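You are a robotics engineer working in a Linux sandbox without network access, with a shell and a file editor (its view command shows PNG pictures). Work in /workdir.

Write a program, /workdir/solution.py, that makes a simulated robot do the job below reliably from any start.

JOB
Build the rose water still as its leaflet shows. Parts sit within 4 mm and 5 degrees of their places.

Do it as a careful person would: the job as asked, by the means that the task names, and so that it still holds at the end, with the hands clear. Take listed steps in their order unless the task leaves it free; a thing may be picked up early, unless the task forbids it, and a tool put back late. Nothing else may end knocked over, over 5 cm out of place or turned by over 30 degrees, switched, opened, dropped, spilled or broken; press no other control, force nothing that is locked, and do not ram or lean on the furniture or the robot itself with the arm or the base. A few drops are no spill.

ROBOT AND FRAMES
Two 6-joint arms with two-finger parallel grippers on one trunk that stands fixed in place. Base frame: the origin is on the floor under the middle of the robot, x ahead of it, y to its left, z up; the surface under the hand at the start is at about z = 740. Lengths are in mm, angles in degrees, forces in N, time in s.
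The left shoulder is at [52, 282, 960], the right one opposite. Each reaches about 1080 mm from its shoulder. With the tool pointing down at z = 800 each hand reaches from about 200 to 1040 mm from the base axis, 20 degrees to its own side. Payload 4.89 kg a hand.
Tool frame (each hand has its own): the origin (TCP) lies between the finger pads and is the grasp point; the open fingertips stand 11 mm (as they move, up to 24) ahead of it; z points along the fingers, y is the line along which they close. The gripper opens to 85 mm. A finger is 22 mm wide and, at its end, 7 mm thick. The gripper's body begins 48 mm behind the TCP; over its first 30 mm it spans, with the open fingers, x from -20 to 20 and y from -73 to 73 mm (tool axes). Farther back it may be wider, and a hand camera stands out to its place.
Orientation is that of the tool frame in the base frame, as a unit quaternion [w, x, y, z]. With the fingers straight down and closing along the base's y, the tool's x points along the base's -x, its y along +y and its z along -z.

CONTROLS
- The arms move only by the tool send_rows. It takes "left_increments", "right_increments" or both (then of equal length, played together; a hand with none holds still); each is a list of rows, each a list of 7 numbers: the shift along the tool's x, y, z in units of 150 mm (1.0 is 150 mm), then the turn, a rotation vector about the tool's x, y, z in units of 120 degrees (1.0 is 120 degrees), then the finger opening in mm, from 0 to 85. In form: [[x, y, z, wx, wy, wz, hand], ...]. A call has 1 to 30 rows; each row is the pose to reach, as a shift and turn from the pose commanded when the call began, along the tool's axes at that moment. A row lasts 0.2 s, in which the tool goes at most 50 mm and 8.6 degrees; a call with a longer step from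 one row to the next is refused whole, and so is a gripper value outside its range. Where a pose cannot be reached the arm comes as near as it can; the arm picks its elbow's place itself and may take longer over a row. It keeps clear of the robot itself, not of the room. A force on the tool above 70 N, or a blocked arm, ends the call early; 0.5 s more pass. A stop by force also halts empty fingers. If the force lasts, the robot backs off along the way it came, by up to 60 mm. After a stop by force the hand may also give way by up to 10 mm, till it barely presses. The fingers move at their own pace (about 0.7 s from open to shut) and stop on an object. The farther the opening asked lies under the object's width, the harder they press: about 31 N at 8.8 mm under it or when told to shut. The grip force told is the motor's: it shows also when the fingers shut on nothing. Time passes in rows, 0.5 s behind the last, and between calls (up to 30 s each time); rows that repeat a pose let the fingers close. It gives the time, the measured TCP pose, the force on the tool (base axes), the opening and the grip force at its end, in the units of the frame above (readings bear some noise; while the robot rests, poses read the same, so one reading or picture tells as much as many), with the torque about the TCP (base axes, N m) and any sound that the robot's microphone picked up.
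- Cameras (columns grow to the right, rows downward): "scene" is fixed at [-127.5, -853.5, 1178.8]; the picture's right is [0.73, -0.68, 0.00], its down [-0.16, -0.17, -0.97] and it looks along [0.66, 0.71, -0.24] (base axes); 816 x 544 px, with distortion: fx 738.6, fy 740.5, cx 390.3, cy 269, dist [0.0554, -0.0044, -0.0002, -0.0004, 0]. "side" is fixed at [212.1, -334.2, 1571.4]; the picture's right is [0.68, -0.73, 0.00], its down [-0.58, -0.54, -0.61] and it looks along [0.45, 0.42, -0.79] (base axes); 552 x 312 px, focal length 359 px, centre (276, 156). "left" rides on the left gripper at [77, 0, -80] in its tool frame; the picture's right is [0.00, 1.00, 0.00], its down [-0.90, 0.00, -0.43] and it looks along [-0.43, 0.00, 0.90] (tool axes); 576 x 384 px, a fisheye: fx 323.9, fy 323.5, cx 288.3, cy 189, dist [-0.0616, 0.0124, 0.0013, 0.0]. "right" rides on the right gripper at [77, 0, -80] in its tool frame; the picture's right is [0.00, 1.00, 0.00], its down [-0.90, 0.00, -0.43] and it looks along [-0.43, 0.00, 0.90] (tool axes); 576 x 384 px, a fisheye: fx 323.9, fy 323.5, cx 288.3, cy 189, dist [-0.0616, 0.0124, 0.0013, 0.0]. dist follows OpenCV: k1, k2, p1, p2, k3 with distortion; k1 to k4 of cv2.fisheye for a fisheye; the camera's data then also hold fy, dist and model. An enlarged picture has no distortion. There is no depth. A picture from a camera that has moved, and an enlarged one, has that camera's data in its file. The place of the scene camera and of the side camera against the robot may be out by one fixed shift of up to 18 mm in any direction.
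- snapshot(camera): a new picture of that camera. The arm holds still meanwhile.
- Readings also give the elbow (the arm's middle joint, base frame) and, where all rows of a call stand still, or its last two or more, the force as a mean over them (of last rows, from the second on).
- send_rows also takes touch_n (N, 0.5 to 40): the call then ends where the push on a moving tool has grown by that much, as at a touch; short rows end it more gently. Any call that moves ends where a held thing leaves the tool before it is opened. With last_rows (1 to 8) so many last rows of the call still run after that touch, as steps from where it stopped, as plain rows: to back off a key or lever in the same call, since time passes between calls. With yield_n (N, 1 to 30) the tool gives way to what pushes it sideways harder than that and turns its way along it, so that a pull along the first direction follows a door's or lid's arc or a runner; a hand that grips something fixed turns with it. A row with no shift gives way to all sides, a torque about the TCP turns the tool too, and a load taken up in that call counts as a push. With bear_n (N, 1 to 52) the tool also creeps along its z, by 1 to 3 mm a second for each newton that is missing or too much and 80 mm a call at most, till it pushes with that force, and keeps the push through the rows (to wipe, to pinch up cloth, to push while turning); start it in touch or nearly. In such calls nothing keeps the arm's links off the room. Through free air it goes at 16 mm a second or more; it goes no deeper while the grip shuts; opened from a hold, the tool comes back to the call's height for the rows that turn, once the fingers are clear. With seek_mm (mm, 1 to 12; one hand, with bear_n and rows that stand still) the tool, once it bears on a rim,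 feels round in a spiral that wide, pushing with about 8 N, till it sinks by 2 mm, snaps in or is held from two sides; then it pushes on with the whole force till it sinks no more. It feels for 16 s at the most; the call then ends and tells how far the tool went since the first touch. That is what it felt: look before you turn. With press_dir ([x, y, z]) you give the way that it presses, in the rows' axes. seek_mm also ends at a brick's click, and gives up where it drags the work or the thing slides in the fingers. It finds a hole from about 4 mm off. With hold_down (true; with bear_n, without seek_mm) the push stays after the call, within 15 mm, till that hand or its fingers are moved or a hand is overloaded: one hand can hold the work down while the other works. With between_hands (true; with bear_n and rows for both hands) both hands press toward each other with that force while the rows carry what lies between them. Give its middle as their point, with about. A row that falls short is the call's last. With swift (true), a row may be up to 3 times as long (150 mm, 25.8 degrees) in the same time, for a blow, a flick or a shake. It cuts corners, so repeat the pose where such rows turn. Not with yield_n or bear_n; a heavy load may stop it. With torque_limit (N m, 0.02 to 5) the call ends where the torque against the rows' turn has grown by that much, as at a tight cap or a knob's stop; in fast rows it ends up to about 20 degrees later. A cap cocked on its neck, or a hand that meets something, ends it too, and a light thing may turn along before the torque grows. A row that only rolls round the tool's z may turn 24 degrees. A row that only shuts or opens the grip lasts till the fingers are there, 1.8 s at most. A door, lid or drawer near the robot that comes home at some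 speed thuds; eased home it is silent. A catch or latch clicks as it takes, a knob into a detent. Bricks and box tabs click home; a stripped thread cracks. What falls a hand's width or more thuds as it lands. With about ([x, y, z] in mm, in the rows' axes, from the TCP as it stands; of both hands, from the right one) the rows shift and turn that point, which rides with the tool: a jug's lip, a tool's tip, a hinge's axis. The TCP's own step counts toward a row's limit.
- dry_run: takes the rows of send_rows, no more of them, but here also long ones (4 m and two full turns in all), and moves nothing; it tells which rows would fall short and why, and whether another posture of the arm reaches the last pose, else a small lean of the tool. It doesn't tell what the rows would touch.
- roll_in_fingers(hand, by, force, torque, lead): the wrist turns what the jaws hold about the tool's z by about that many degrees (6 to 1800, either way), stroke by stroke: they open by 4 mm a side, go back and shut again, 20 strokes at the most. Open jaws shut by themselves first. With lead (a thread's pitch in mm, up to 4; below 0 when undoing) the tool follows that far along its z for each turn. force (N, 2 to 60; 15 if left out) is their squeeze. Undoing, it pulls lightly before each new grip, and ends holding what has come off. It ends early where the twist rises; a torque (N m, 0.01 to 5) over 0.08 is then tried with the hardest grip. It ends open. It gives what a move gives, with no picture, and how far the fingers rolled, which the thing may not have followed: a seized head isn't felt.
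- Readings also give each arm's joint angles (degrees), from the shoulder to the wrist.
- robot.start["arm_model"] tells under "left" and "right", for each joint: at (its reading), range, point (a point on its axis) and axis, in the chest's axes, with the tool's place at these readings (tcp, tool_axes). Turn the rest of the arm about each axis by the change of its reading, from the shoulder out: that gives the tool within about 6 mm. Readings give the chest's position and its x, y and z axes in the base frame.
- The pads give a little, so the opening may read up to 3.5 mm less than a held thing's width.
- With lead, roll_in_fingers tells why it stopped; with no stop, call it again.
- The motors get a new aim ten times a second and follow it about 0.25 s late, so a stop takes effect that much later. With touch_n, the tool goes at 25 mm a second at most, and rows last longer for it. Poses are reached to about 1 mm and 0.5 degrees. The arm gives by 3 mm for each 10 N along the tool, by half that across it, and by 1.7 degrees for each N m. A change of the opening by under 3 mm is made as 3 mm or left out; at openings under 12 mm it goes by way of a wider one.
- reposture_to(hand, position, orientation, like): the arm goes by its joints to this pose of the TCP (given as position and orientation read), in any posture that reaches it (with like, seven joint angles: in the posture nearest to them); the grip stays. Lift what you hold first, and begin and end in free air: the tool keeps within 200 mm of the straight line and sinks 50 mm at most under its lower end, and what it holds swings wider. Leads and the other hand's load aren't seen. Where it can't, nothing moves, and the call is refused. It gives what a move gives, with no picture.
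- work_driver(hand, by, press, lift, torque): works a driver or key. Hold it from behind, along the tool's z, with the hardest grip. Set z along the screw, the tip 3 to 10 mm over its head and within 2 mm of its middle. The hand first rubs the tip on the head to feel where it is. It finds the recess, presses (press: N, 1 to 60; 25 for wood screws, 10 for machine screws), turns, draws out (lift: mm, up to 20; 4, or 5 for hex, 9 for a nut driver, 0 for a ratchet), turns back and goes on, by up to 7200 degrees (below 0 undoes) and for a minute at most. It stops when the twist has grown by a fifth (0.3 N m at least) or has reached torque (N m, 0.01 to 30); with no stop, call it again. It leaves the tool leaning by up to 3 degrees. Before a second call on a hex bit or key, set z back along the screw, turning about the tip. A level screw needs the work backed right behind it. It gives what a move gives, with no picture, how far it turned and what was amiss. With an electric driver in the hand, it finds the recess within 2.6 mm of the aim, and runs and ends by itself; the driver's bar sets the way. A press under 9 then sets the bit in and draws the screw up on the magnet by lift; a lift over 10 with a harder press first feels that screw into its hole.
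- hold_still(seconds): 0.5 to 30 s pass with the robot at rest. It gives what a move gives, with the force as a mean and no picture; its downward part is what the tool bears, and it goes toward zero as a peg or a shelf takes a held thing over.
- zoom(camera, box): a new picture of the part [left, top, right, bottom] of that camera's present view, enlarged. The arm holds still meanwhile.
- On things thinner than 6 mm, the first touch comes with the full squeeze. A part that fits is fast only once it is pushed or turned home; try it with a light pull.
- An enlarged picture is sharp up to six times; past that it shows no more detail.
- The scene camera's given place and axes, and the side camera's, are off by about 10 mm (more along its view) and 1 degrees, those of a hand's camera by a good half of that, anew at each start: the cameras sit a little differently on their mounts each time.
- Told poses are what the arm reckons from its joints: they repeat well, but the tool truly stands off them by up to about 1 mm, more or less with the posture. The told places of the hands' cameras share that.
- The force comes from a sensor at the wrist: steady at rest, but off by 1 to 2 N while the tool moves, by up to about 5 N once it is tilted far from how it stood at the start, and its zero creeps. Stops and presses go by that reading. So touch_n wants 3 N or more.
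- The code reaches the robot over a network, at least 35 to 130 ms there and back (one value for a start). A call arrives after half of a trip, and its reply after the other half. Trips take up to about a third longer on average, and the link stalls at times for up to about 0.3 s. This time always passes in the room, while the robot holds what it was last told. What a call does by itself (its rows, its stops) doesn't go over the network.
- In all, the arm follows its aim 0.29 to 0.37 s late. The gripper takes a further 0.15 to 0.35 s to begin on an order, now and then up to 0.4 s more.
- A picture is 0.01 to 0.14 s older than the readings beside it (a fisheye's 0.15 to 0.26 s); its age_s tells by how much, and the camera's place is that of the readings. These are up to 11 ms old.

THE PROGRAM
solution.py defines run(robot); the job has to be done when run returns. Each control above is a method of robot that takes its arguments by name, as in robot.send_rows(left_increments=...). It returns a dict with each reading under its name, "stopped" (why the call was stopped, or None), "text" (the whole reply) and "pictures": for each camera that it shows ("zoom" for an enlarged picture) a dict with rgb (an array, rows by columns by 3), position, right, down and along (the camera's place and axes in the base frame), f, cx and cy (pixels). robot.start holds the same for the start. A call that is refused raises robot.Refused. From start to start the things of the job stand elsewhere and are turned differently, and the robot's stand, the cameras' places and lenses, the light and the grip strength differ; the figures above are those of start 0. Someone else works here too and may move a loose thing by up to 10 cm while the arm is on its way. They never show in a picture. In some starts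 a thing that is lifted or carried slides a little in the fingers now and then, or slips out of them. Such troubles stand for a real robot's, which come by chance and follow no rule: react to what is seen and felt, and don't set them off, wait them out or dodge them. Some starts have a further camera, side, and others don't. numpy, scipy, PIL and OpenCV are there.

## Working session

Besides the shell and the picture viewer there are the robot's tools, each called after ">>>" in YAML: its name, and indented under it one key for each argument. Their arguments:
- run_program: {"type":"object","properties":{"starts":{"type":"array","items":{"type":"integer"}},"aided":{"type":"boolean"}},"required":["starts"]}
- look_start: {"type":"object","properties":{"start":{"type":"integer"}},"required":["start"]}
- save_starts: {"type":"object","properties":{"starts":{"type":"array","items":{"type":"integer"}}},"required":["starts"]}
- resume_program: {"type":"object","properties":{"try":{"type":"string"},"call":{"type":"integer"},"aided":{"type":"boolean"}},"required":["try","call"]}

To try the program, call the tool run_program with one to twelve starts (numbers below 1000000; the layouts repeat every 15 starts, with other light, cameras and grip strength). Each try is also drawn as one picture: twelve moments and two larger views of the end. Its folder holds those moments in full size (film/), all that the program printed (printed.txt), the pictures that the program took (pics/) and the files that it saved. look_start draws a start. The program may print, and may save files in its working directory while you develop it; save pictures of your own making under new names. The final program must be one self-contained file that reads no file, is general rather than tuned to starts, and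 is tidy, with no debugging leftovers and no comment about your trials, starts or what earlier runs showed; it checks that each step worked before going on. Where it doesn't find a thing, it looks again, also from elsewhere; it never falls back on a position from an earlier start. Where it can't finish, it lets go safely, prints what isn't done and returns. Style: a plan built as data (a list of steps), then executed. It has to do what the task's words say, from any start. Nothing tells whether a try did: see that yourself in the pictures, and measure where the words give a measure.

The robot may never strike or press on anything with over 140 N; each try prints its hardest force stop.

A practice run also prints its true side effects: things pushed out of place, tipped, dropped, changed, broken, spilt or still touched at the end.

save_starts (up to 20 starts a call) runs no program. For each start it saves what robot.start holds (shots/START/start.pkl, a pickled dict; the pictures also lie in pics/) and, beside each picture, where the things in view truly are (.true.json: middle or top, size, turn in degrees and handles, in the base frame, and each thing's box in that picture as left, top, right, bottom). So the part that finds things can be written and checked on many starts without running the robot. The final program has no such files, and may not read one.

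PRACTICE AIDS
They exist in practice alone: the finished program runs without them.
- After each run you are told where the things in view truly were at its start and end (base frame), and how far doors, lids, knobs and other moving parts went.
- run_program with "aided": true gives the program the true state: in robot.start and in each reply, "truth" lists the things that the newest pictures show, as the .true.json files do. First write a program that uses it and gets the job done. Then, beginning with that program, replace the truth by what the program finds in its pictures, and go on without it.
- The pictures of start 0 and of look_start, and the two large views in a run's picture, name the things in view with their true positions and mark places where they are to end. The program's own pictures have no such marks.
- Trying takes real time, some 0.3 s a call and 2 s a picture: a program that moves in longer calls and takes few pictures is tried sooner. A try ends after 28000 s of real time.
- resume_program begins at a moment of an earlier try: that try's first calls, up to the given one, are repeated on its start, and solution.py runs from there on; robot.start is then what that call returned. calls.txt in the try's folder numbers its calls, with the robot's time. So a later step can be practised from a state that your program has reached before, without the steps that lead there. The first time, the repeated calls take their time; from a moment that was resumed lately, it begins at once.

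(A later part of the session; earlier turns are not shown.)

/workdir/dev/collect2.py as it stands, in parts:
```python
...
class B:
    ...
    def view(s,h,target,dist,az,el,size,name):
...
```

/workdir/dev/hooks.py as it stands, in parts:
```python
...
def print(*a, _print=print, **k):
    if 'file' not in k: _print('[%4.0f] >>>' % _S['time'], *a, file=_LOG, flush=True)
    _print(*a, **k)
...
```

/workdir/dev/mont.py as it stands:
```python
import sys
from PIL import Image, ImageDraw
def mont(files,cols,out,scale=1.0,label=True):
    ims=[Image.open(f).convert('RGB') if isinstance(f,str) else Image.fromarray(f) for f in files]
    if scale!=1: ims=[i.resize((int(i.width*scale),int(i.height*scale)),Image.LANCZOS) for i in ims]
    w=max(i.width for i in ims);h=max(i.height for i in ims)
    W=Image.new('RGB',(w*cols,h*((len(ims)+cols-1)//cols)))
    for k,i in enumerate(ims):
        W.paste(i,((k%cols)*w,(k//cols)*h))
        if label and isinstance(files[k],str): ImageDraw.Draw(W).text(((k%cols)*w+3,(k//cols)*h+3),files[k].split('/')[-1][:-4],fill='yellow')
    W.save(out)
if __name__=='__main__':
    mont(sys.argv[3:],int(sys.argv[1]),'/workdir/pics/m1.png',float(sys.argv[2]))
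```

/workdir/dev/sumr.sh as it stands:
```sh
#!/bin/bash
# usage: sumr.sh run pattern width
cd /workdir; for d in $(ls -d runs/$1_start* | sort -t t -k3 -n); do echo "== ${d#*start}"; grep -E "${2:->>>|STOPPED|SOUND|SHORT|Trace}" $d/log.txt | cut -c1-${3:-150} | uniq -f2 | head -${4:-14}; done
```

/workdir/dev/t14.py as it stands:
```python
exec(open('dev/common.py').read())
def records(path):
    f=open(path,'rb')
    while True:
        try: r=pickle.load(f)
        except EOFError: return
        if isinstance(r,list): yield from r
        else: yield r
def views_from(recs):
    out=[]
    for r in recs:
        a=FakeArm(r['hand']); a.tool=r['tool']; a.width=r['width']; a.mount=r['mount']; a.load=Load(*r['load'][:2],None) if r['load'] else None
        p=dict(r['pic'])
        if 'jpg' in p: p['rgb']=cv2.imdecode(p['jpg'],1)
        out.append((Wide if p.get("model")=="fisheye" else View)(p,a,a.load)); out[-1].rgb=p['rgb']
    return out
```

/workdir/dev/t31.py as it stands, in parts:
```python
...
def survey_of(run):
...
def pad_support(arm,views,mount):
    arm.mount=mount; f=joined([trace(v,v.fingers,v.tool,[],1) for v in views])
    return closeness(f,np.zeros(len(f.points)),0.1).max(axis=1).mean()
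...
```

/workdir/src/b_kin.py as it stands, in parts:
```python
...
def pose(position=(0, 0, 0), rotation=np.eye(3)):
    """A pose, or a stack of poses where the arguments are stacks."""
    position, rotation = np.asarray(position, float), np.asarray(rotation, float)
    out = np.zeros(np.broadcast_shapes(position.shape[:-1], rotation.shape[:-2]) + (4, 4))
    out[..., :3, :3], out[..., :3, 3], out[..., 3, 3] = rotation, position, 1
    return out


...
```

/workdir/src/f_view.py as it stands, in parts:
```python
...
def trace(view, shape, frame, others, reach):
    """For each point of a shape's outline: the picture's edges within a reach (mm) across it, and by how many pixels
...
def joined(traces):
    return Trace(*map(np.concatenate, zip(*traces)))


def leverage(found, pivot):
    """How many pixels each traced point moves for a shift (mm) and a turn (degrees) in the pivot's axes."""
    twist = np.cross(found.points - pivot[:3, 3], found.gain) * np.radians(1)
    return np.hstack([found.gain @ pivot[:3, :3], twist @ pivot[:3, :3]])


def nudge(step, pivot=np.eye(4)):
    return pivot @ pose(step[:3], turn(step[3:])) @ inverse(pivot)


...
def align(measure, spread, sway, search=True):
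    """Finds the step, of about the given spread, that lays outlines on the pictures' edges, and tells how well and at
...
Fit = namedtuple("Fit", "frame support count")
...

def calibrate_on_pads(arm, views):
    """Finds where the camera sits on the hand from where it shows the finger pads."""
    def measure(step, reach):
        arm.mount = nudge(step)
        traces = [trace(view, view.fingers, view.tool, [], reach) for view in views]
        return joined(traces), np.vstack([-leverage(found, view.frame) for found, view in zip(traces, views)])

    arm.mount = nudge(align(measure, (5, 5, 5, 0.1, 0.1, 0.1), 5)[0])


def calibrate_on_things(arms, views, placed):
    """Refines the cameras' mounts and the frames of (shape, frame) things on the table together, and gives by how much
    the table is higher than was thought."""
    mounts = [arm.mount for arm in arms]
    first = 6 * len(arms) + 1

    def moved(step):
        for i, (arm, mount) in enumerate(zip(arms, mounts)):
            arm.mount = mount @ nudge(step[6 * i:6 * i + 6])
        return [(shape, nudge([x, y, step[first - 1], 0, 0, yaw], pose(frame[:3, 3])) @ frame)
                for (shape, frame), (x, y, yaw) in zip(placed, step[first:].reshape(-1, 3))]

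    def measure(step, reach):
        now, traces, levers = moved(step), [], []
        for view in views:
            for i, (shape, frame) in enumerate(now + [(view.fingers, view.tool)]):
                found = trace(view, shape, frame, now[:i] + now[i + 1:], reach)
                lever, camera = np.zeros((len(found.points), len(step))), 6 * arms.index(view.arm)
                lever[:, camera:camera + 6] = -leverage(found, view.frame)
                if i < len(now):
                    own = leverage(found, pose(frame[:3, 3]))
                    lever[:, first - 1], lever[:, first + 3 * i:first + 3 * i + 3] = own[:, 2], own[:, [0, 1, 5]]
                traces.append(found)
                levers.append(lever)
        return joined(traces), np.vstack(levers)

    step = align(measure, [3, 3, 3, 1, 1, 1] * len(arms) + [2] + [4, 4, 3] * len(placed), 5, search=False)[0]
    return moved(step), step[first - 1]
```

```bash
cd /workdir && cat dev/ed.py; cp -r src old/src_019; python3 - <<'EOF'
p='/workdir/src/f_view.py'; s=open(p).read()
old=s[s.index('def calibrate_on_pads'):s.index('def calibrate_on_things')]
new='''def calibrate_on_pads(arm, views):
    """Finds where the camera sits on the hand from where it shows the finger pads: the best fit of many guesses."""
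    def fitted(guess):
        def measure(step, reach):
            arm.mount = nudge(step) @ pose(guess)
            traces = [trace(view, view.fingers, view.tool, [], reach) for view in views]
            return joined(traces), np.vstack([-leverage(found, view.frame) for found, view in zip(traces, views)])

        step, support, count = align(measure, (5, 5, 5, 0.1, 0.1, 0.1), 5)
        return Fit(nudge(step) @ pose(guess), support, count)

    guesses = itertools.product((-10, 0, 10), (-10, 0, 10), range(-24, 25, 8))
    arm.mount = max(map(fitted, guesses), key=lambda found: found.support).frame


'''
open(p,'w').write(s.replace(old,new))
EOF
cat > dev/t32.py <<'EOF'
exec(open('dev/t31.py').read())
rng=np.random.default_rng(1)
for run in sys.argv[1:]:
    try: r,arms,wide,pads,final=survey_of(run)
    except Exception as e: print(run,'skip',repr(e)[:50]); continue
    out=[]
    for h,a in arms.items():
        vs=[v for v in wide+pads if v.arm is a]; t0=time.time()
        calibrate_on_pads(a,vs); m=a.mount; s='%s %s sup %.2f d %.1f %.0fs'%(h[0],m[:3,3].round(1),pad_support(a,vs,m),np.linalg.norm((m-final[h])[:3,3]),time.time()-t0)
        want=rng.uniform([-17,-17,-28],[17,17,28]); d=pose(m[:3,3]-want)
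        for v in vs: v.told=v.told@d
        calibrate_on_pads(a,vs); s+=' far %s miss %.1f'%(want.round(),np.linalg.norm((d@a.mount-m)[:3,3]))
        out.append(s)
    print(run,' | '.join(out),flush=True)
EOF
export OMP_NUM_THREADS=1 OPENBLAS_NUM_THREADS=1; python3 dev/t32.py $(cd runs; ls -d 019* 016*) > /tmp/a.txt & python3 dev/t32.py $(cd runs; ls -d 018* 015*) > /tmp/b.txt; wait; cat /tmp/a.txt /tmp/b.txt
```

```text
def sub(path, old, new):
    s=open(path).read(); assert s.count(old)==1,(path,old,s.count(old)); open(path,'w').write(s.replace(old,new))
def span(path, start, end, new):
    s=open(path).read(); assert s.count(start)==1,(path,start,s.count(start)); a=s.index(start); b=s.index(end,a) if end else len(s); open(path,'w').write(s[:a]+new+s[b:])
016_start0 l [ 2.4  6.4 -3.4] sup 0.55 d 0.6 5s far [  0.  15. -20.] miss 0.0 | r [ 0.2 -6.1 -2.2] sup 0.65 d 1.1 6s far [15. -6. -4.] miss 0.0
016_start1 l [2.4 8.6 8.3] sup 0.63 d 0.3 6s far [11. -3.  3.] miss 0.0 | r [ 5.1 -2.2  1.7] sup 0.57 d 1.5 6s far [-16.   9.   2.] miss 0.0
016_start2 l [-2.8 -1.9 -8.1] sup 0.57 d 1.3 6s far [ -6.  10. -11.] miss 0.1 | r [1.  4.  4.6] sup 0.64 d 0.4 6s far [ -2. -12.  -5.] miss 0.0
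016_start3 l [-2.2 -2.8  7.2] sup 0.66 d 0.7 6s far [-10.  -8.  14.] miss 0.0 | r [-3.2  1.2  4.4] sup 0.63 d 0.7 6s far [-7. -1. 27.] miss 0.0
016_start4 l [-6.2 -5.   4.2] sup 0.55 d 0.8 6s far [16.  8.  2.] miss 0.0 | r [ 5.3 -1.5  7.8] sup 0.65 d 0.6 6s far [ -8. -12.  26.] miss 0.0
016_start5 l [ 0.4  3.3 -6.4] sup 0.51 d 1.1 6s far [  1. -13.   7.] miss 0.0 | r [4.6 6.  5.8] sup 0.62 d 2.0 5s far [ 9.  4. 23.] miss 0.0
016_start6 l [-7.6 -2.3  0.4] sup 0.54 d 1.3 6s far [-16.   1.  -2.] miss 0.0 | r [  0.6  -3.3 -15.3] sup 0.68 d 1.0 6s far [-15.   5.  20.] miss 0.0
016_start7 l [-3.7  0.5  7.9] sup 0.58 d 0.8 6s far [ 3. -8. 19.] miss 0.0 | r [-1.7 -4.7 15. ] sup 0.61 d 0.4 6s far [ 0.  0. 14.] miss 0.0
019_start113 l [-4.6 -2.1 -1.6] sup 0.55 d 1.1 6s far [-12.  11.  10.] miss 0.0 | r [ 4.6 -0.8 -9.9] sup 0.67 d 0.9 6s far [ 10. -10.  17.] miss 0.0
019_start114 l [ 0.4 -3.4 17.6] sup 0.60 d 8.2 6s far [-10. -14.  20.] miss 0.0 | r [ 7.3 -0.3  4.4] sup 0.60 d 0.5 6s far [12. 13. -2.] miss 0.0
019_start115 l [-2.4 -5.5 -1.4] sup 0.64 d 0.3 6s far [ -8. -17.   8.] miss 0.0 | r [ 4.6  2.2 -4. ] sup 0.54 d 1.9 6s far [  7.  11. -12.] miss 0.0
019_start116 l [-2.5  6.7 14.2] sup 0.65 d 1.1 6s far [-10.   5.  17.] miss 0.0 | r [ 2.8 -4.1 14.2] sup 0.66 d 1.6 6s far [ 16. -12.  -1.] miss 0.0
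019_start117 l [ 2.8  1.5 -6.4] sup 0.63 d 1.2 6s far [13. -3.  5.] miss 0.0 | r [-0.2  1.2 -0.3] sup 0.62 d 1.5 6s far [-16.   6.  23.] miss 0.0
019_start118 l [-2.2  2.8 13.7] sup 0.57 d 0.6 6s far [11. 13.  9.] miss 0.0 | r [-2.5  1.6  1.6] sup 0.56 d 1.1 6s far [ -9.   9. -16.] miss 0.0
019_start119 l [  4.2  -1.4 -10.5] sup 0.63 d 0.1 6s far [ 11. -15.  18.] miss 0.0 | r [ 0.3 -0.6  8.4] sup 0.61 d 1.9 6s far [-11.  -4. -10.] miss 0.0
019_start120 l [-2.2 -2.7  8.3] sup 0.58 d 1.2 6s far [  7. -11.  -6.] miss 0.0 | r [-2.3 -0.4  6.9] sup 0.63 d 0.9 6s far [-17.  -8.  -4.] miss 0.0
019_start121 l [4.3 1.6 3.5] sup 0.56 d 0.6 5s far [-13.   5.  -7.] miss 0.0 | r [1.7 2.5 9. ] sup 0.59 d 2.1 5s far [ 8.  5. -4.] miss 0.0
019_start122 l [2.9 3.  4.7] sup 0.53 d 1.5 5s far [12.  4. 17.] miss 0.0 | r [-0.8 -4.   1.4] sup 0.63 d 2.5 5s far [ -5.   1. -17.] miss 0.0
015_start16 l [ 2.9 -0.7 -0.8] sup 0.65 d 0.7 5s far [  0.  15. -20.] miss 0.0 | r [-0.2 -9.4 -4. ] sup 0.60 d 1.5 6s far [15. -6. -4.] miss 0.0
015_start17 l [-1.8  1.5 -1.1] sup 0.59 d 1.9 6s far [11. -3.  3.] miss 0.0 | r [-0.9 -1.   1.7] sup 0.59 d 1.3 6s far [-16.   9.   2.] miss 0.1
015_start18 l [-4.7 -1.  -7. ] sup 0.66 d 0.6 6s far [ -6.  10. -11.] miss 0.0 | r [-2.8  2.  -5.2] sup 0.63 d 0.6 6s far [ -2. -12.  -5.] miss 0.0
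015_start19 l [-0.2 -3.8 11.9] sup 0.61 d 1.2 6s far [-10.  -8.  14.] miss 0.0 | r [ 5.4  5.3 10.5] sup 0.61 d 1.5 6s far [-7. -1. 27.] miss 0.0
015_start20 l [0.3 5.5 5.5] sup 0.65 d 0.8 6s far [16.  8.  2.] miss 0.0 | r [ 7.3  1.5 -4.5] sup 0.61 d 0.3 6s far [ -8. -12.  26.] miss 0.0
015_start21 l [-0.4  2.   0.6] sup 0.58 d 1.0 6s far [  1. -13.   7.] miss 0.0 | r [-1.6 -2.6  0.9] sup 0.65 d 0.8 6s far [ 9.  4. 23.] miss 0.0
015_start22 l [-5.3 -0.9 -9.3] sup 0.65 d 0.2 6s far [-16.   1.  -2.] miss 0.0 | r [-0.8 -4.7 -2.8] sup 0.58 d 0.9 6s far [-15.   5.  20.] miss 0.0
015_start24 l [-2.1  0.4  1.3] sup 0.47 d 1.4 6s far [ 3. -8. 19.] miss 0.0 | r [ 4.1 -1.4  3.6] sup 0.61 d 1.1 5s far [ 0.  0. 14.] miss 0.0
018_start100 l [-3.3 -4.  -7.4] sup 0.60 d 1.2 6s far [-12.  11.  10.] miss 0.0 | r [-2.9 -4.9  3.5] sup 0.53 d 0.9 6s far [ 10. -10.  17.] miss 0.0
018_start101 l [-2.9 -1.4  4.3] sup 0.63 d 0.7 5s far [-10. -14.  20.] miss 0.0 | r [-3.8  1.   3.2] sup 0.54 d 1.8 6s far [12. 13. -2.] miss 0.0
018_start102 l [-2.  -4.1 10. ] sup 0.67 d 0.9 6s far [ -8. -17.   8.] miss 0.0 | r [ 8.6 -0.1 -0.2] sup 0.55 d 0.3 6s far [  7.  11. -12.] miss 0.0
018_start103 l [-5.6  1.2  0.9] sup 0.62 d 0.4 6s far [-10.   5.  17.] miss 0.0 | r [-6.1  0.5  0.3] sup 0.63 d 0.9 6s far [ 16. -12.  -1.] miss 0.0
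018_start104 l [ 2.2  0.8 -8.3] sup 0.59 d 0.9 6s far [13. -3.  5.] miss 0.0 | r [ 2.3 -2.9  1.8] sup 0.67 d 1.2 6s far [-16.   6.  23.] miss 0.0
018_start105 l [-0.6  2.5  3.6] sup 0.62 d 0.8 6s far [11. 13.  9.] miss 0.0 | r [-2.4 -0.8  5.3] sup 0.61 d 1.0 6s far [ -9.   9. -16.] miss 0.0
018_start106 l [1.8 0.9 4.4] sup 0.65 d 0.5 6s far [ 11. -15.  18.] miss 0.0 | r [-0.8  0.6  4.6] sup 0.63 d 1.4 6s far [-11.  -4. -10.] miss 0.0
018_start107 l [-4.1 -0.3 -5.4] sup 0.67 d 1.6 6s far [  7. -11.  -6.] miss 0.0 | r [-2.7  4.3 -1.7] sup 0.58 d 1.3 6s far [-17.  -8.  -4.] miss 0.0
018_start108 l [8.6 2.5 4.1] sup 0.61 d 1.1 5s far [-13.   5.  -7.] miss 0.1 | r [2.9 3.  6.5] sup 0.64 d 1.3 5s far [ 8.  5. -4.] miss 0.0
018_start109 l [-12.3  -5.  -12.8] sup 0.65 d 1.0 5s far [12.  4. 17.] miss 0.1 | r [-0.1 -6.4 -2.4] sup 0.63 d 0.9 5s far [ -5.   1. -17.] miss 0.0
018_start110 l [-4.1  3.5  4.6] sup 0.61 d 0.9 5s far [ 17.  -9. -14.] miss 0.0 | r [-5.6 -5.9 -4.5] sup 0.59 d 0.5 6s far [-15.  -8.  15.] miss 0.0
018_start112 l [ 2.  -3.4  5.3] sup 0.64 d 0.4 5s far [  7. -13.  -7.] miss 0.0 | r [ 0.2 -5.3  1.5] sup 0.69 d 0.8 5s far [-3.  6. -2.] miss 0.0
```

```bash
cd /workdir && grep -vE 'inspect|climb' runs/019_start114/log.txt | cut -c1-150 | awk '/PICK basket/{f=1} f' | head -50; echo; grep -vE 'inspect|climb' runs/019_start115/log.txt | cut -c1-150 | awk '/PICK funnel/{f=1} f' | head -50
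```

```text
[ 998] PICK basket left cost 0.0 tilt 0 call 436 real 1399
[1008]    fit235 sight_part  basket sup 0.25/0.44* n178 d[ 3.5 -5.8  0.3] a0.0 err [3.5 0.8 0.4] tilt 0
[1016]    fit236 sight_part  basket sup 0.43*/0.43 n143 d[1.  1.6 0.2] a0.0 err [4.5 2.4 0.4] tilt 0
[1022]    held width 14.0 force [ 0.4  0.4 -0.7]
[1024]    STOPPED send_rows stopped in row 8 (left hand): the held thing left the tool; the commanded pose is now the  call 448
[1024] >>> Setback: the basket slipped out of the fingers.
[1024] LOCATE basket call 448
[1058]    finds240 basket 5 views 0.21@617,550/111 0.19@710,753/160 0.19@619,548/104 0.15@698,744/126 0.14@617,549/0 truth [625.0, 545.0, 765.0] 90
[1072]    LOCATED basket err [-0.7 -4.4  4.5] tilt 90 z 5 true tilt 90
[1072] PICK basket left cost 2.9 tilt 45 call 472 real 1478
[1086]    fit272 sight_part  basket sup 0.82*/0.83 n181 d[4.7 1.4 0.5] a0.0 err [ 4.1 -3.   5.1] tilt 90
[1095]    fit273 sight_part  basket sup 0.84*/0.84 n85 d[ 0.2 -0.   0.6] a0.0 err [ 4.3 -3.   5.1] tilt 90
[1103] >>> Setback: the fingers did not close on the basket as they should.
[1103] LOCATE basket call 483
[1115]    LOCATED basket err [ 0.2 -3.9  5.3] tilt 90 z 5 true tilt 90
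[1115] PICK basket left cost 2.9 tilt 45 call 489 real 1517
[1122]    fit276 sight_part  basket sup 0.81*/0.82 n179 d[4.1 0.8 0.7] a0.2 err [ 4.3 -3.1  6. ] tilt 90
[1130]    fit277 sight_part  basket sup 0.84*/0.84 n86 d[ 0.3 -0.1  0.8] a0.0 err [ 4.6 -3.2  6. ] tilt 90
[1138] >>> Setback: the fingers did not close on the basket as they should.
[1138] LOCATE basket call 499
[1188]    finds282 basket 5 views 0.32@602,535/90 0.19@713,776/133 0.16@707,768/143 0.16@705,775/76 0.16@714,772/55 truth [603.0, 535.0, 764.0] 90
[1203]    LOCATED basket err [-0.2  0.2  2.9] tilt 90 z 2 true tilt 90
[1203] PICK basket left cost 4.1 tilt 63 call 531 real 1606
[1216]    fit310 sight_part  basket sup 0.58/0.78* n174 d[6.6 0.5 0.9] a0.0 err [6.4 0.7 3.8] tilt 90
[1222]    fit311 sight_part  basket sup 0.80*/0.80 n170 d[ 0.1 -0.1  0.9] a0.0 err [6.5 0.7 3.7] tilt 90
[1229] >>> Setback: the fingers did not close on the basket as they should.
[1229] LOCATE basket call 541
[1239]    LOCATED basket err [-0.2 -3.9  5.4] tilt 90 z 5 true tilt 90
[1239] PICK basket left cost 3.4 tilt 45 call 547 real 1636
[1248]    fit315 sight_part  basket sup 0.42/0.82* n181 d[5.7 5.1 0.6] a0.2 err [5.6 1.2 5.9] tilt 90
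[1258]    fit316 sight_part  basket sup 0.83*/0.84 n85 d[0.1 0.  0.7] a0.0 err [5.6 1.2 6.1] tilt 90
[1266] >>> Setback: the fingers did not close on the basket as they should.
[1266] LOCATE basket call 559
[1278]    LOCATED basket err [-0.3 -3.6  4.8] tilt 90 z 4 true tilt 90
[1278] PICK basket left cost 3.5 tilt 50 call 565 real 1665
[1286]    fit319 sight_part  basket sup 0.45/0.82* n178 d[5.8 4.1 0.9] a0.0 err [5.5 0.5 5.7] tilt 90
[1294]    fit320 sight_part  basket sup 0.87*/0.87 n81 d[0.2 0.4 0.7] a0.0 err [5.7 0.9 5.5] tilt 90
[1303] >>> Setback: the fingers did not close on the basket as they should.
[1303] LOCATE basket call 575
[1315]    LOCATED basket err [-0.3 -4.3  5.4] tilt 90 z 5 true tilt 90
[1315] PICK basket left cost 3.4 tilt 56 call 581 real 1694
[1324]    fit323 sight_part  basket sup 0.22/0.82* n175 d[ 6.8  2.7 -0.5] a0.2 err [ 6.5 -1.6  4.9] tilt 90
[1333]    fit324 sight_part  basket sup 0.79*/0.79 n184 d[-0.3 -0.3 -0.4] a0.0 err [ 6.2 -1.8  4.9] tilt 90
[1340] >>> Setback: the fingers did not close on the basket as they should.
[1340] LOCATE basket call 591
[1350]    LOCATED basket err [-0.2 -3.9  5.1] tilt 90 z 4 true tilt 90
[1350] PICK basket left cost 4.1 tilt 66 call 597 real 1720
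[1360]    fit327 sight_part  basket sup 0.15/0.79* n174 d[ 7.2  5.4 -1.6] a0.3 err [6.9 1.5 3.5] tilt 90
[1360] >>> Setback: the basket has moved.
[1360] PICK basket left cost 3.1 tilt 54 call 600 real 1729

[ 557] PICK funnel right cost 0.3 tilt 0 call 229 real 754
[ 576]    fit104 sight_part  funnel sup 0.72*/0.72 n116 d[0.1 0.7 0.4] a0.0 err [0.8 0.3 0.1] tilt 0
[ 585]    fit105 sight_part  funnel sup 0.67*/0.67 n124 d[-0.2 -0.2  0.3] a0.0 err [ 0.6  0.  -0. ] tilt 0
[ 589]    held width 33.6 force [-1.2 -0.6 -0.5]
[ 592] FORCED DROP funnel [ 875.9 -388.7  877.4] tilt 0
[ 595] >>> Setback: the funnel slipped out of the fingers.
[ 595] LOCATE funnel call 245
[ 630]    finds110 funnel 5 views 0.40@861,-501/1 0.39@861,-501/1 0.39@861,-501/1 0.39@861,-501/0 0.39@861,-501/1 truth [861.0, -502.0, 755.0] 0
[ 644]    LOCATED funnel err [0.3 0.  0.3] tilt 0 z 1 true tilt 0
[ 644] PICK funnel right cost 0.0 tilt 0 call 268 real 828
[ 661]    fit161 sight_part  funnel sup 0.74*/0.74 n115 d[ 0.1 -0.1  0.1] a0.0 err [ 0.4 -0.   0.5] tilt 0
[ 670]    fit162 sight_part  funnel sup 0.66*/0.66 n121 d[-0.2 -0.1 -0.4] a0.0 err [ 0.2 -0.2 -0. ] tilt 0
[ 674]    held width 33.6 force [ 0.  -0.8 -0.3]
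[ 685]    fit163 sight_load  funnel sup 0.09/0.14*/0.17/0.10 n98 d[0.7 1.  2.8] a1.3 err [ -0.7  -2.1 -38.5] tilt 1
[ 685] PUT DOWN call 283
[ 691]    fit164 sight_load  funnel sup 0.12/0.14/0.18*/0.09 n114 d[1.3 1.  7.1] a17.3 err [ -1.7  -0.6 -34.3] tilt 18
[ 696]    lower: -16.0 above, force [-1.   0.1  1. ] call 287
[ 702] >>> Setback: the funnel sits askew in the fingers.
[ 702] LOCATE funnel call 289
[ 724]    LOCATED funnel err [0.1 0.4 0.2] tilt 0 z 0 true tilt 0
[ 724] PICK funnel left cost 0.0 tilt 0 call 300 real 895
[ 734]    fit167 sight_part  funnel sup 0.75*/0.75 n117 d[0.2 0.3 0.5] a0.0 err [0.3 0.7 0.7] tilt 0
[ 742]    fit168 sight_part  funnel sup 0.74*/0.74 n122 d[-0.4 -0.   0. ] a0.0 err [-0.1  0.7  0.2] tilt 0
[ 747]    held width 34.0 force [-0.8  0.6  0.6]
[ 753]    fit169 sight_load  funnel sup 0.06/0.09/0.14*/0.13 n120 d[ 0.2 -0.3  8.5] a15.6 err [  1.4  -0.7 -31. ] tilt 16
[ 753] PUT DOWN call 313
[ 758]    fit170 sight_load  funnel sup 0.08/0.08/0.16/0.24* n94 d[14.4 -4.2 11.4] a0.7 err [ 15.7  -4.4 -27.6] tilt 1
[ 763]    lower: -16.7 above, force [0.3 0.9 1.2] call 317
[ 770] >>> Setback: the funnel sits askew in the fingers.
[ 770] LOCATE funnel call 319
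[ 779]    LOCATED funnel err [0.5 0.  0.3] tilt 0 z 1 true tilt 0
[ 779] PICK funnel left cost 0.1 tilt 1 call 325 real 945
[ 788]    fit173 sight_part  funnel sup 0.76*/0.76 n116 d[-0.  -0.1  0.5] a0.0 err [ 0.4 -0.   0.7] tilt 0
[ 796]    fit174 sight_part  funnel sup 0.76*/0.76 n126 d[-0.2  0.1  0.1] a0.0 err [0.3 0.  0.4] tilt 0
[ 802]    held width 33.6 force [-0.1  0.3 -0.3]
[ 808]    fit175 sight_load  funnel sup 0.67*/0.68/0.68/0.68 n113 d[ 0.2 -0.3  0.7] a0.1 err [ 0.3 -0.2  0.7] tilt 0
[ 808]    fit176 sight_seats base   sup 0.46*/0.45 n316 d[-0.1 -0.6  0.7] a0.1 err [ 0.5 -0.9  1.5] tilt 0
[ 808]    fit177 sight_seats flask  sup 0.55* n176 d[ 0.  -0.1  0.6] a0.0 err [ 0.6 -0.2 -0.2] tilt 0
[ 813]    lower: 0.9 above, force [0.4 0.1 2.2] call 340
[ 820]    fit178 sight_fitted funnel sup 0.74*/0.75 n116 d[ 0.4 -0.8  0.7] a0.0 err [-0.   0.1  0.4] tilt 0
[ 820] PICK basket left cost 0.3 tilt 15 call 344 real 982
[ 829]    fit179 sight_part  basket sup 0.01/0.04* n178 d[-5.7  7.4 -0. ] a0.0 err [ 23.9 -40.8  -0.3] tilt 0
[ 829] >>> Setback: the basket is not where it was seen.
[ 829] LOCATE basket call 348
[ 865]    finds182 basket 5 views 0.49@687,292/0 0.15@736,56/35 0.13@779,66/20 0.12@784,69/122 0.12@730,65/126 truth [687.0, 292.0, 765.0] 0
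[ 880]    LOCATED basket err [0.5 0.4 0.2] tilt 0 z 0 true tilt 0
[ 880] PICK basket left cost 0.3 tilt 15 call 372 real 1036
[ 892]    fit208 sight_part  basket sup 0.74*/0.74 n177 d[-0.3 -0.1  0.4] a0.0 err [0.2 0.3 0.6] tilt 0
[ 901]    fit209 sight_part  basket sup 0.79*/0.79 n155 d[ 0.2 -0.1 -0. ] a0.0 err [0.4 0.2 0.2] tilt 0
[ 905]    held width 13.6 force [ 0.1  0.8 -0.6]
```

```bash
cd /workdir && grep -vE 'inspect|climb' runs/019_start119/log.txt | cut -c1-150 | head -30; dev/sumr.sh 019 'STOPPED|SOUND|SHORT|Trace|end real' 170 22
```

```text
[  77]    finds001 flask 14 views 0.26@614,-25/0 0.19@1092,150/0 0.17@1080,726/0 0.14@1059,21/0 0.14@810,542/0 truth [617.0, -25.0, 767.0] 0
[  77] surveyed: table 739.6 missing [] clutter 6873 /workdir/runs/019_start119
[  77] PICK boiler left cost 0.3 tilt 15 call 42 real 187
[ 116]    fit002 sight_part  boiler sup 0.80*/0.80 n306 d[-0.1 -0.   0.6] a0.0 err [-0.5  0.1  0.7] tilt 0
[ 124]    fit003 sight_part  boiler sup 0.76*/0.76 n288 d[ 0.2 -0.1  0.4] a0.0 err [-0.3 -0.   0.5] tilt 0
[ 129]    held width 56.7 force [-1.5  0.2 -2. ]
[ 134] FORCED DROP boiler [809.  -29.3 824.5] tilt 0
[ 137] >>> Setback: the boiler slipped out of the fingers.
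[ 137] LOCATE boiler call 55
[ 177]    finds007 boiler 5 views 0.62@690,-40/116 0.62@690,-40/116 0.62@690,-40/116 0.61@690,-39/116 0.61@690,-40/116 truth [691.0, -41.0, 780.0] 117
[ 192]    LOCATED boiler err [-0.7  0.6  0.7] tilt 116 z 2 true tilt 117
[ 192] PICK boiler right cost 6.4 tilt 45 call 78 real 365
[ 212]    fit039 sight_part  boiler sup 0.72*/0.72 n298 d[ 0.5 -0.9 -1.2] a0.1 err [-0.2 -0.3 -0.5] tilt 116
[ 224] >>> Setback: the hand met something by the boiler.
[ 224] LOCATE boiler call 85
[ 234]    LOCATED boiler err [-0.7  0.5  0.9] tilt 116 z 2 true tilt 117
[ 234] PICK boiler right cost 6.4 tilt 45 call 91 real 433
[ 248]    fit042 sight_part  boiler sup 0.71*/0.71 n298 d[ 0.6 -1.2 -1.3] a0.3 err [-0.2 -0.7 -0.5] tilt 116
[ 257]    fit043 sight_part  boiler sup 0.69*/0.68 n230 d[-0.1  0.2 -1.2] a0.0 err [-0.3 -0.5 -0.3] tilt 116
[ 262]    held width 56.7 force [-0.1  0.1 -0.8]
[ 262] PUT DOWN call 101
[ 272]    fit044 sight_load  boiler sup 0.80*/0.80/0.80/0.80 n219 d[-1.1  0.6  0.3] a0.5 err [-0.5  1.  -0.6] tilt 1
[ 277]    lower: -6.1 above, force [ 3.3  0.3 -1.9] call 107
[ 282] LOCATE boiler call 109
[ 292]    LOCATED boiler err [-0.3  1.3 -0.1] tilt 0 z 1 true tilt 0
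[ 292] PICK boiler right cost 0.1 tilt 1 call 115 real 508
[ 301]    fit047 sight_part  boiler sup 0.77*/0.77 n311 d[-0.1 -0.  -0.6] a0.0 err [-0.4  1.3 -0.6] tilt 0
[ 310]    fit048 sight_part  boiler sup 0.75*/0.75 n283 d[ 0.  -0.2 -1.2] a0.0 err [-0.4  1.1 -1.2] tilt 0
[ 315]    held width 56.7 force [ 0.1  0.3 -2.2]
[ 322]    fit049 sight_load  boiler sup 0.74*/0.74/0.74/0.74 n268 d[ 0.8 -0.3 -1.2] a0.6 err [-0.4  1.5 -0.9] tilt 1
== 113
[ 940] end real 1273 cpu 121 mem 269
== 114
[1024]    STOPPED send_rows stopped in row 8 (left hand): the held thing left the tool; the commanded pose is now the  call 448
[1612] end real 1937 cpu 220 mem 264
== 115
[ 957]    STOPPED send_rows stopped in row 5 (left hand): the held thing left the tool; the commanded pose is now the  call 405
[1655]    STOPPED send_rows stopped in row 6 (right hand): the held thing left the tool; the commanded pose is now the call 685
[1984] end real 2216 cpu 271 mem 266
== 116
[ 142]    STOPPED send_rows stopped in row 8 (left hand): the held thing left the tool; the commanded pose is now the  call 57
[ 695] end real 995 cpu 67 mem 269
== 117
[ 918] end real 1164 cpu 118 mem 266
== 118
[ 955] end real 1245 cpu 126 mem 267
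== 119
[ 644]    STOPPED send_rows stopped in row 8 (right hand): the held thing left the tool; the commanded pose is now the call 268
[ 989]    STOPPED send_rows stopped in row 10 (left hand): the held thing left the tool; the commanded pose is now the call 427
[1210] end real 1576 cpu 173 mem 257
== 120
[ 867]    STOPPED send_rows stopped in row 6 (right hand): the held thing left the tool; the commanded pose is now the call 369
[1134] end real 1535 cpu 139 mem 264
== 121
[ 898]    STOPPED send_rows stopped in row 6 (right hand): the held thing left the tool; the commanded pose is now the call 416
[1172] end real 1530 cpu 156 mem 259
== 122
[ 821] end real 1148 cpu 88 mem 268
```

```bash
cd /workdir && d=runs/019_start115; rm -f pics/m1.png; python3 dev/mont.py 4 0.6 $d/fit162_* $d/fit163_* $d/fit164_* $d/fit168_* $d/fit169_* $d/fit170_* $d/fit174_* $d/fit175_*; sed -n 270,290p $d/calls.txt
```

```text
270 660.0 s send_rows
271 661.1 s hold_still
272 661.4 s zoom
273 662.9 s send_rows
274 668.9 s send_rows
275 670.1 s hold_still
276 670.2 s zoom
277 672.3 s send_rows
278 674.3 s send_rows
279 678.9 s send_rows
280 680.1 s hold_still
281 684.2 s send_rows
282 685.4 s hold_still
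283 685.5 s zoom
284 690.2 s send_rows
285 691.4 s hold_still
286 691.4 s zoom
287 696.2 s send_rows
288 698.3 s send_rows
289 702.1 s send_rows
290 707.7 s send_rows
```

View /workdir/pics/m1.png

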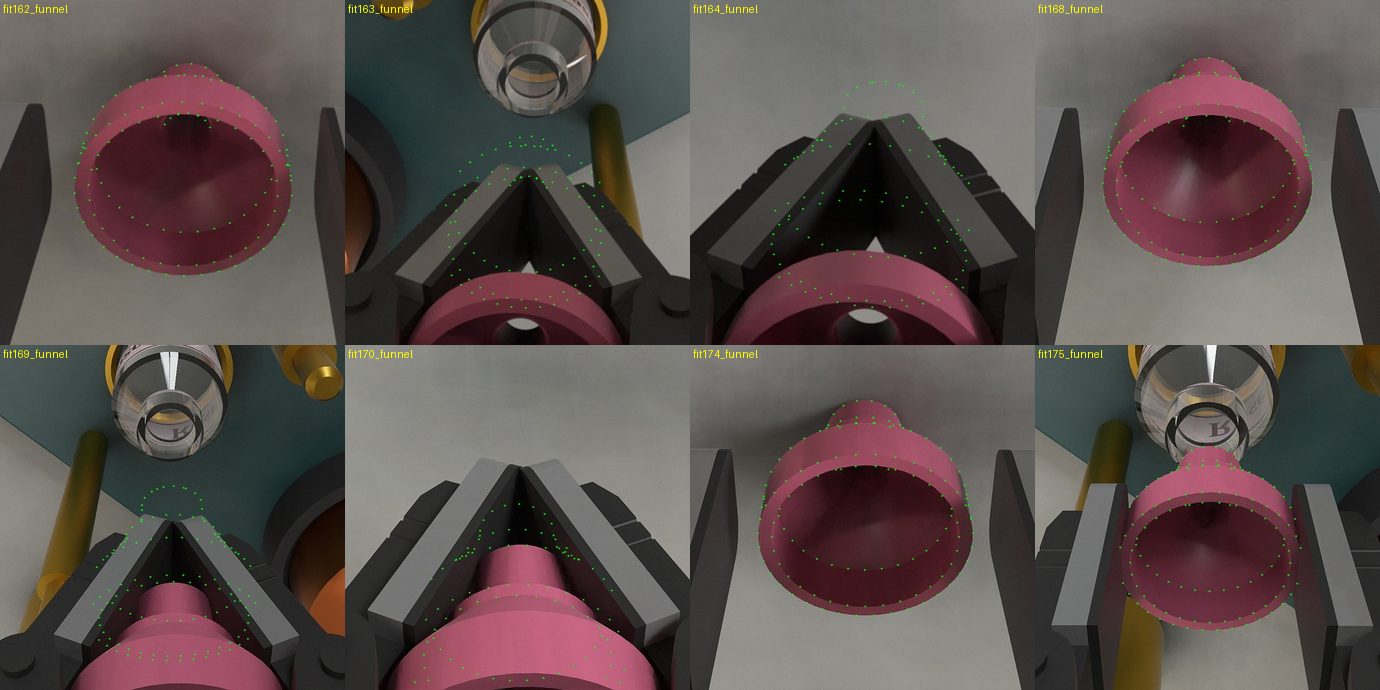

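```bash
cd /workdir && grep -H -B3 'askew' runs/01[2-9]*/log.txt | grep -vE 'PUT DOWN|lower' | cut -c1-190 | head -30; echo; grep -H -E 'left the tool|FORCED DROP' runs/019*/log.txt | cut -c1-110 | grep -B1 'left the'; echo; for d in runs/019*; do echo $d $(grep -c FORCED $d/log.txt) $(grep -c 'slipped out' $d/log.txt); done
```

```text
runs/016_start4/log.txt-[ 382]    fit029 sight_load  funnel sup 0.12*/0.11/0.10/0.10 n97 d[0.6 0.3 0.4] a0.1 err [ -3.5  -0.4 -41.6] tilt 1
runs/016_start4/log.txt:[ 393] >>> Setback: the funnel sits askew in the fingers.
--
runs/019_start115/log.txt-[ 691]    fit164 sight_load  funnel sup 0.12/0.14/0.18*/0.09 n114 d[1.3 1.  7.1] a17.3 err [ -1.7  -0.6 -34.3] tilt 18
runs/019_start115/log.txt:[ 702] >>> Setback: the funnel sits askew in the fingers.
--
runs/019_start115/log.txt-[ 758]    fit170 sight_load  funnel sup 0.08/0.08/0.16/0.24* n94 d[14.4 -4.2 11.4] a0.7 err [ 15.7  -4.4 -27.6] tilt 1
runs/019_start115/log.txt:[ 770] >>> Setback: the funnel sits askew in the fingers.

runs/019_start114/log.txt:[ 322] FORCED DROP flask [845.3  39.5 800.6] tilt 0
runs/019_start114/log.txt:[1024]    STOPPED send_rows stopped in row 8 (left hand): the held thing left the to
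--
runs/019_start115/log.txt:[ 592] FORCED DROP funnel [ 875.9 -388.7  877.4] tilt 0
runs/019_start115/log.txt:[ 957]    STOPPED send_rows stopped in row 5 (left hand): the held thing left the to
runs/019_start115/log.txt:[1503] FORCED DROP shelf [ 656.8 -275.6  818.9] tilt 58
runs/019_start115/log.txt:[1655]    STOPPED send_rows stopped in row 6 (right hand): the held thing left the t
runs/019_start116/log.txt:[ 142]    STOPPED send_rows stopped in row 8 (left hand): the held thing left the to
--
runs/019_start119/log.txt:[ 134] FORCED DROP boiler [809.  -29.3 824.5] tilt 0
runs/019_start119/log.txt:[ 644]    STOPPED send_rows stopped in row 8 (right hand): the held thing left the t
runs/019_start119/log.txt:[ 890] FORCED DROP neck [907.5 241.7 863.7] tilt 4
runs/019_start119/log.txt:[ 989]    STOPPED send_rows stopped in row 10 (left hand): the held thing left the t
runs/019_start120/log.txt:[ 182] FORCED DROP flask [782.   78.9 887. ] tilt 27
runs/019_start120/log.txt:[ 867]    STOPPED send_rows stopped in row 6 (right hand): the held thing left the t
--
runs/019_start121/log.txt:[ 554] FORCED DROP basket [821.4 158.3 885.4] tilt 0
runs/019_start121/log.txt:[ 898]    STOPPED send_rows stopped in row 6 (right hand): the held thing left the t

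runs/019_start113 2 2
runs/019_start114 2 3
runs/019_start115 4 6
runs/019_start116 0 1
runs/019_start117 2 2
runs/019_start118 2 2
runs/019_start119 2 4
runs/019_start120 2 2
runs/019_start121 4 4
runs/019_start122 1 1
```

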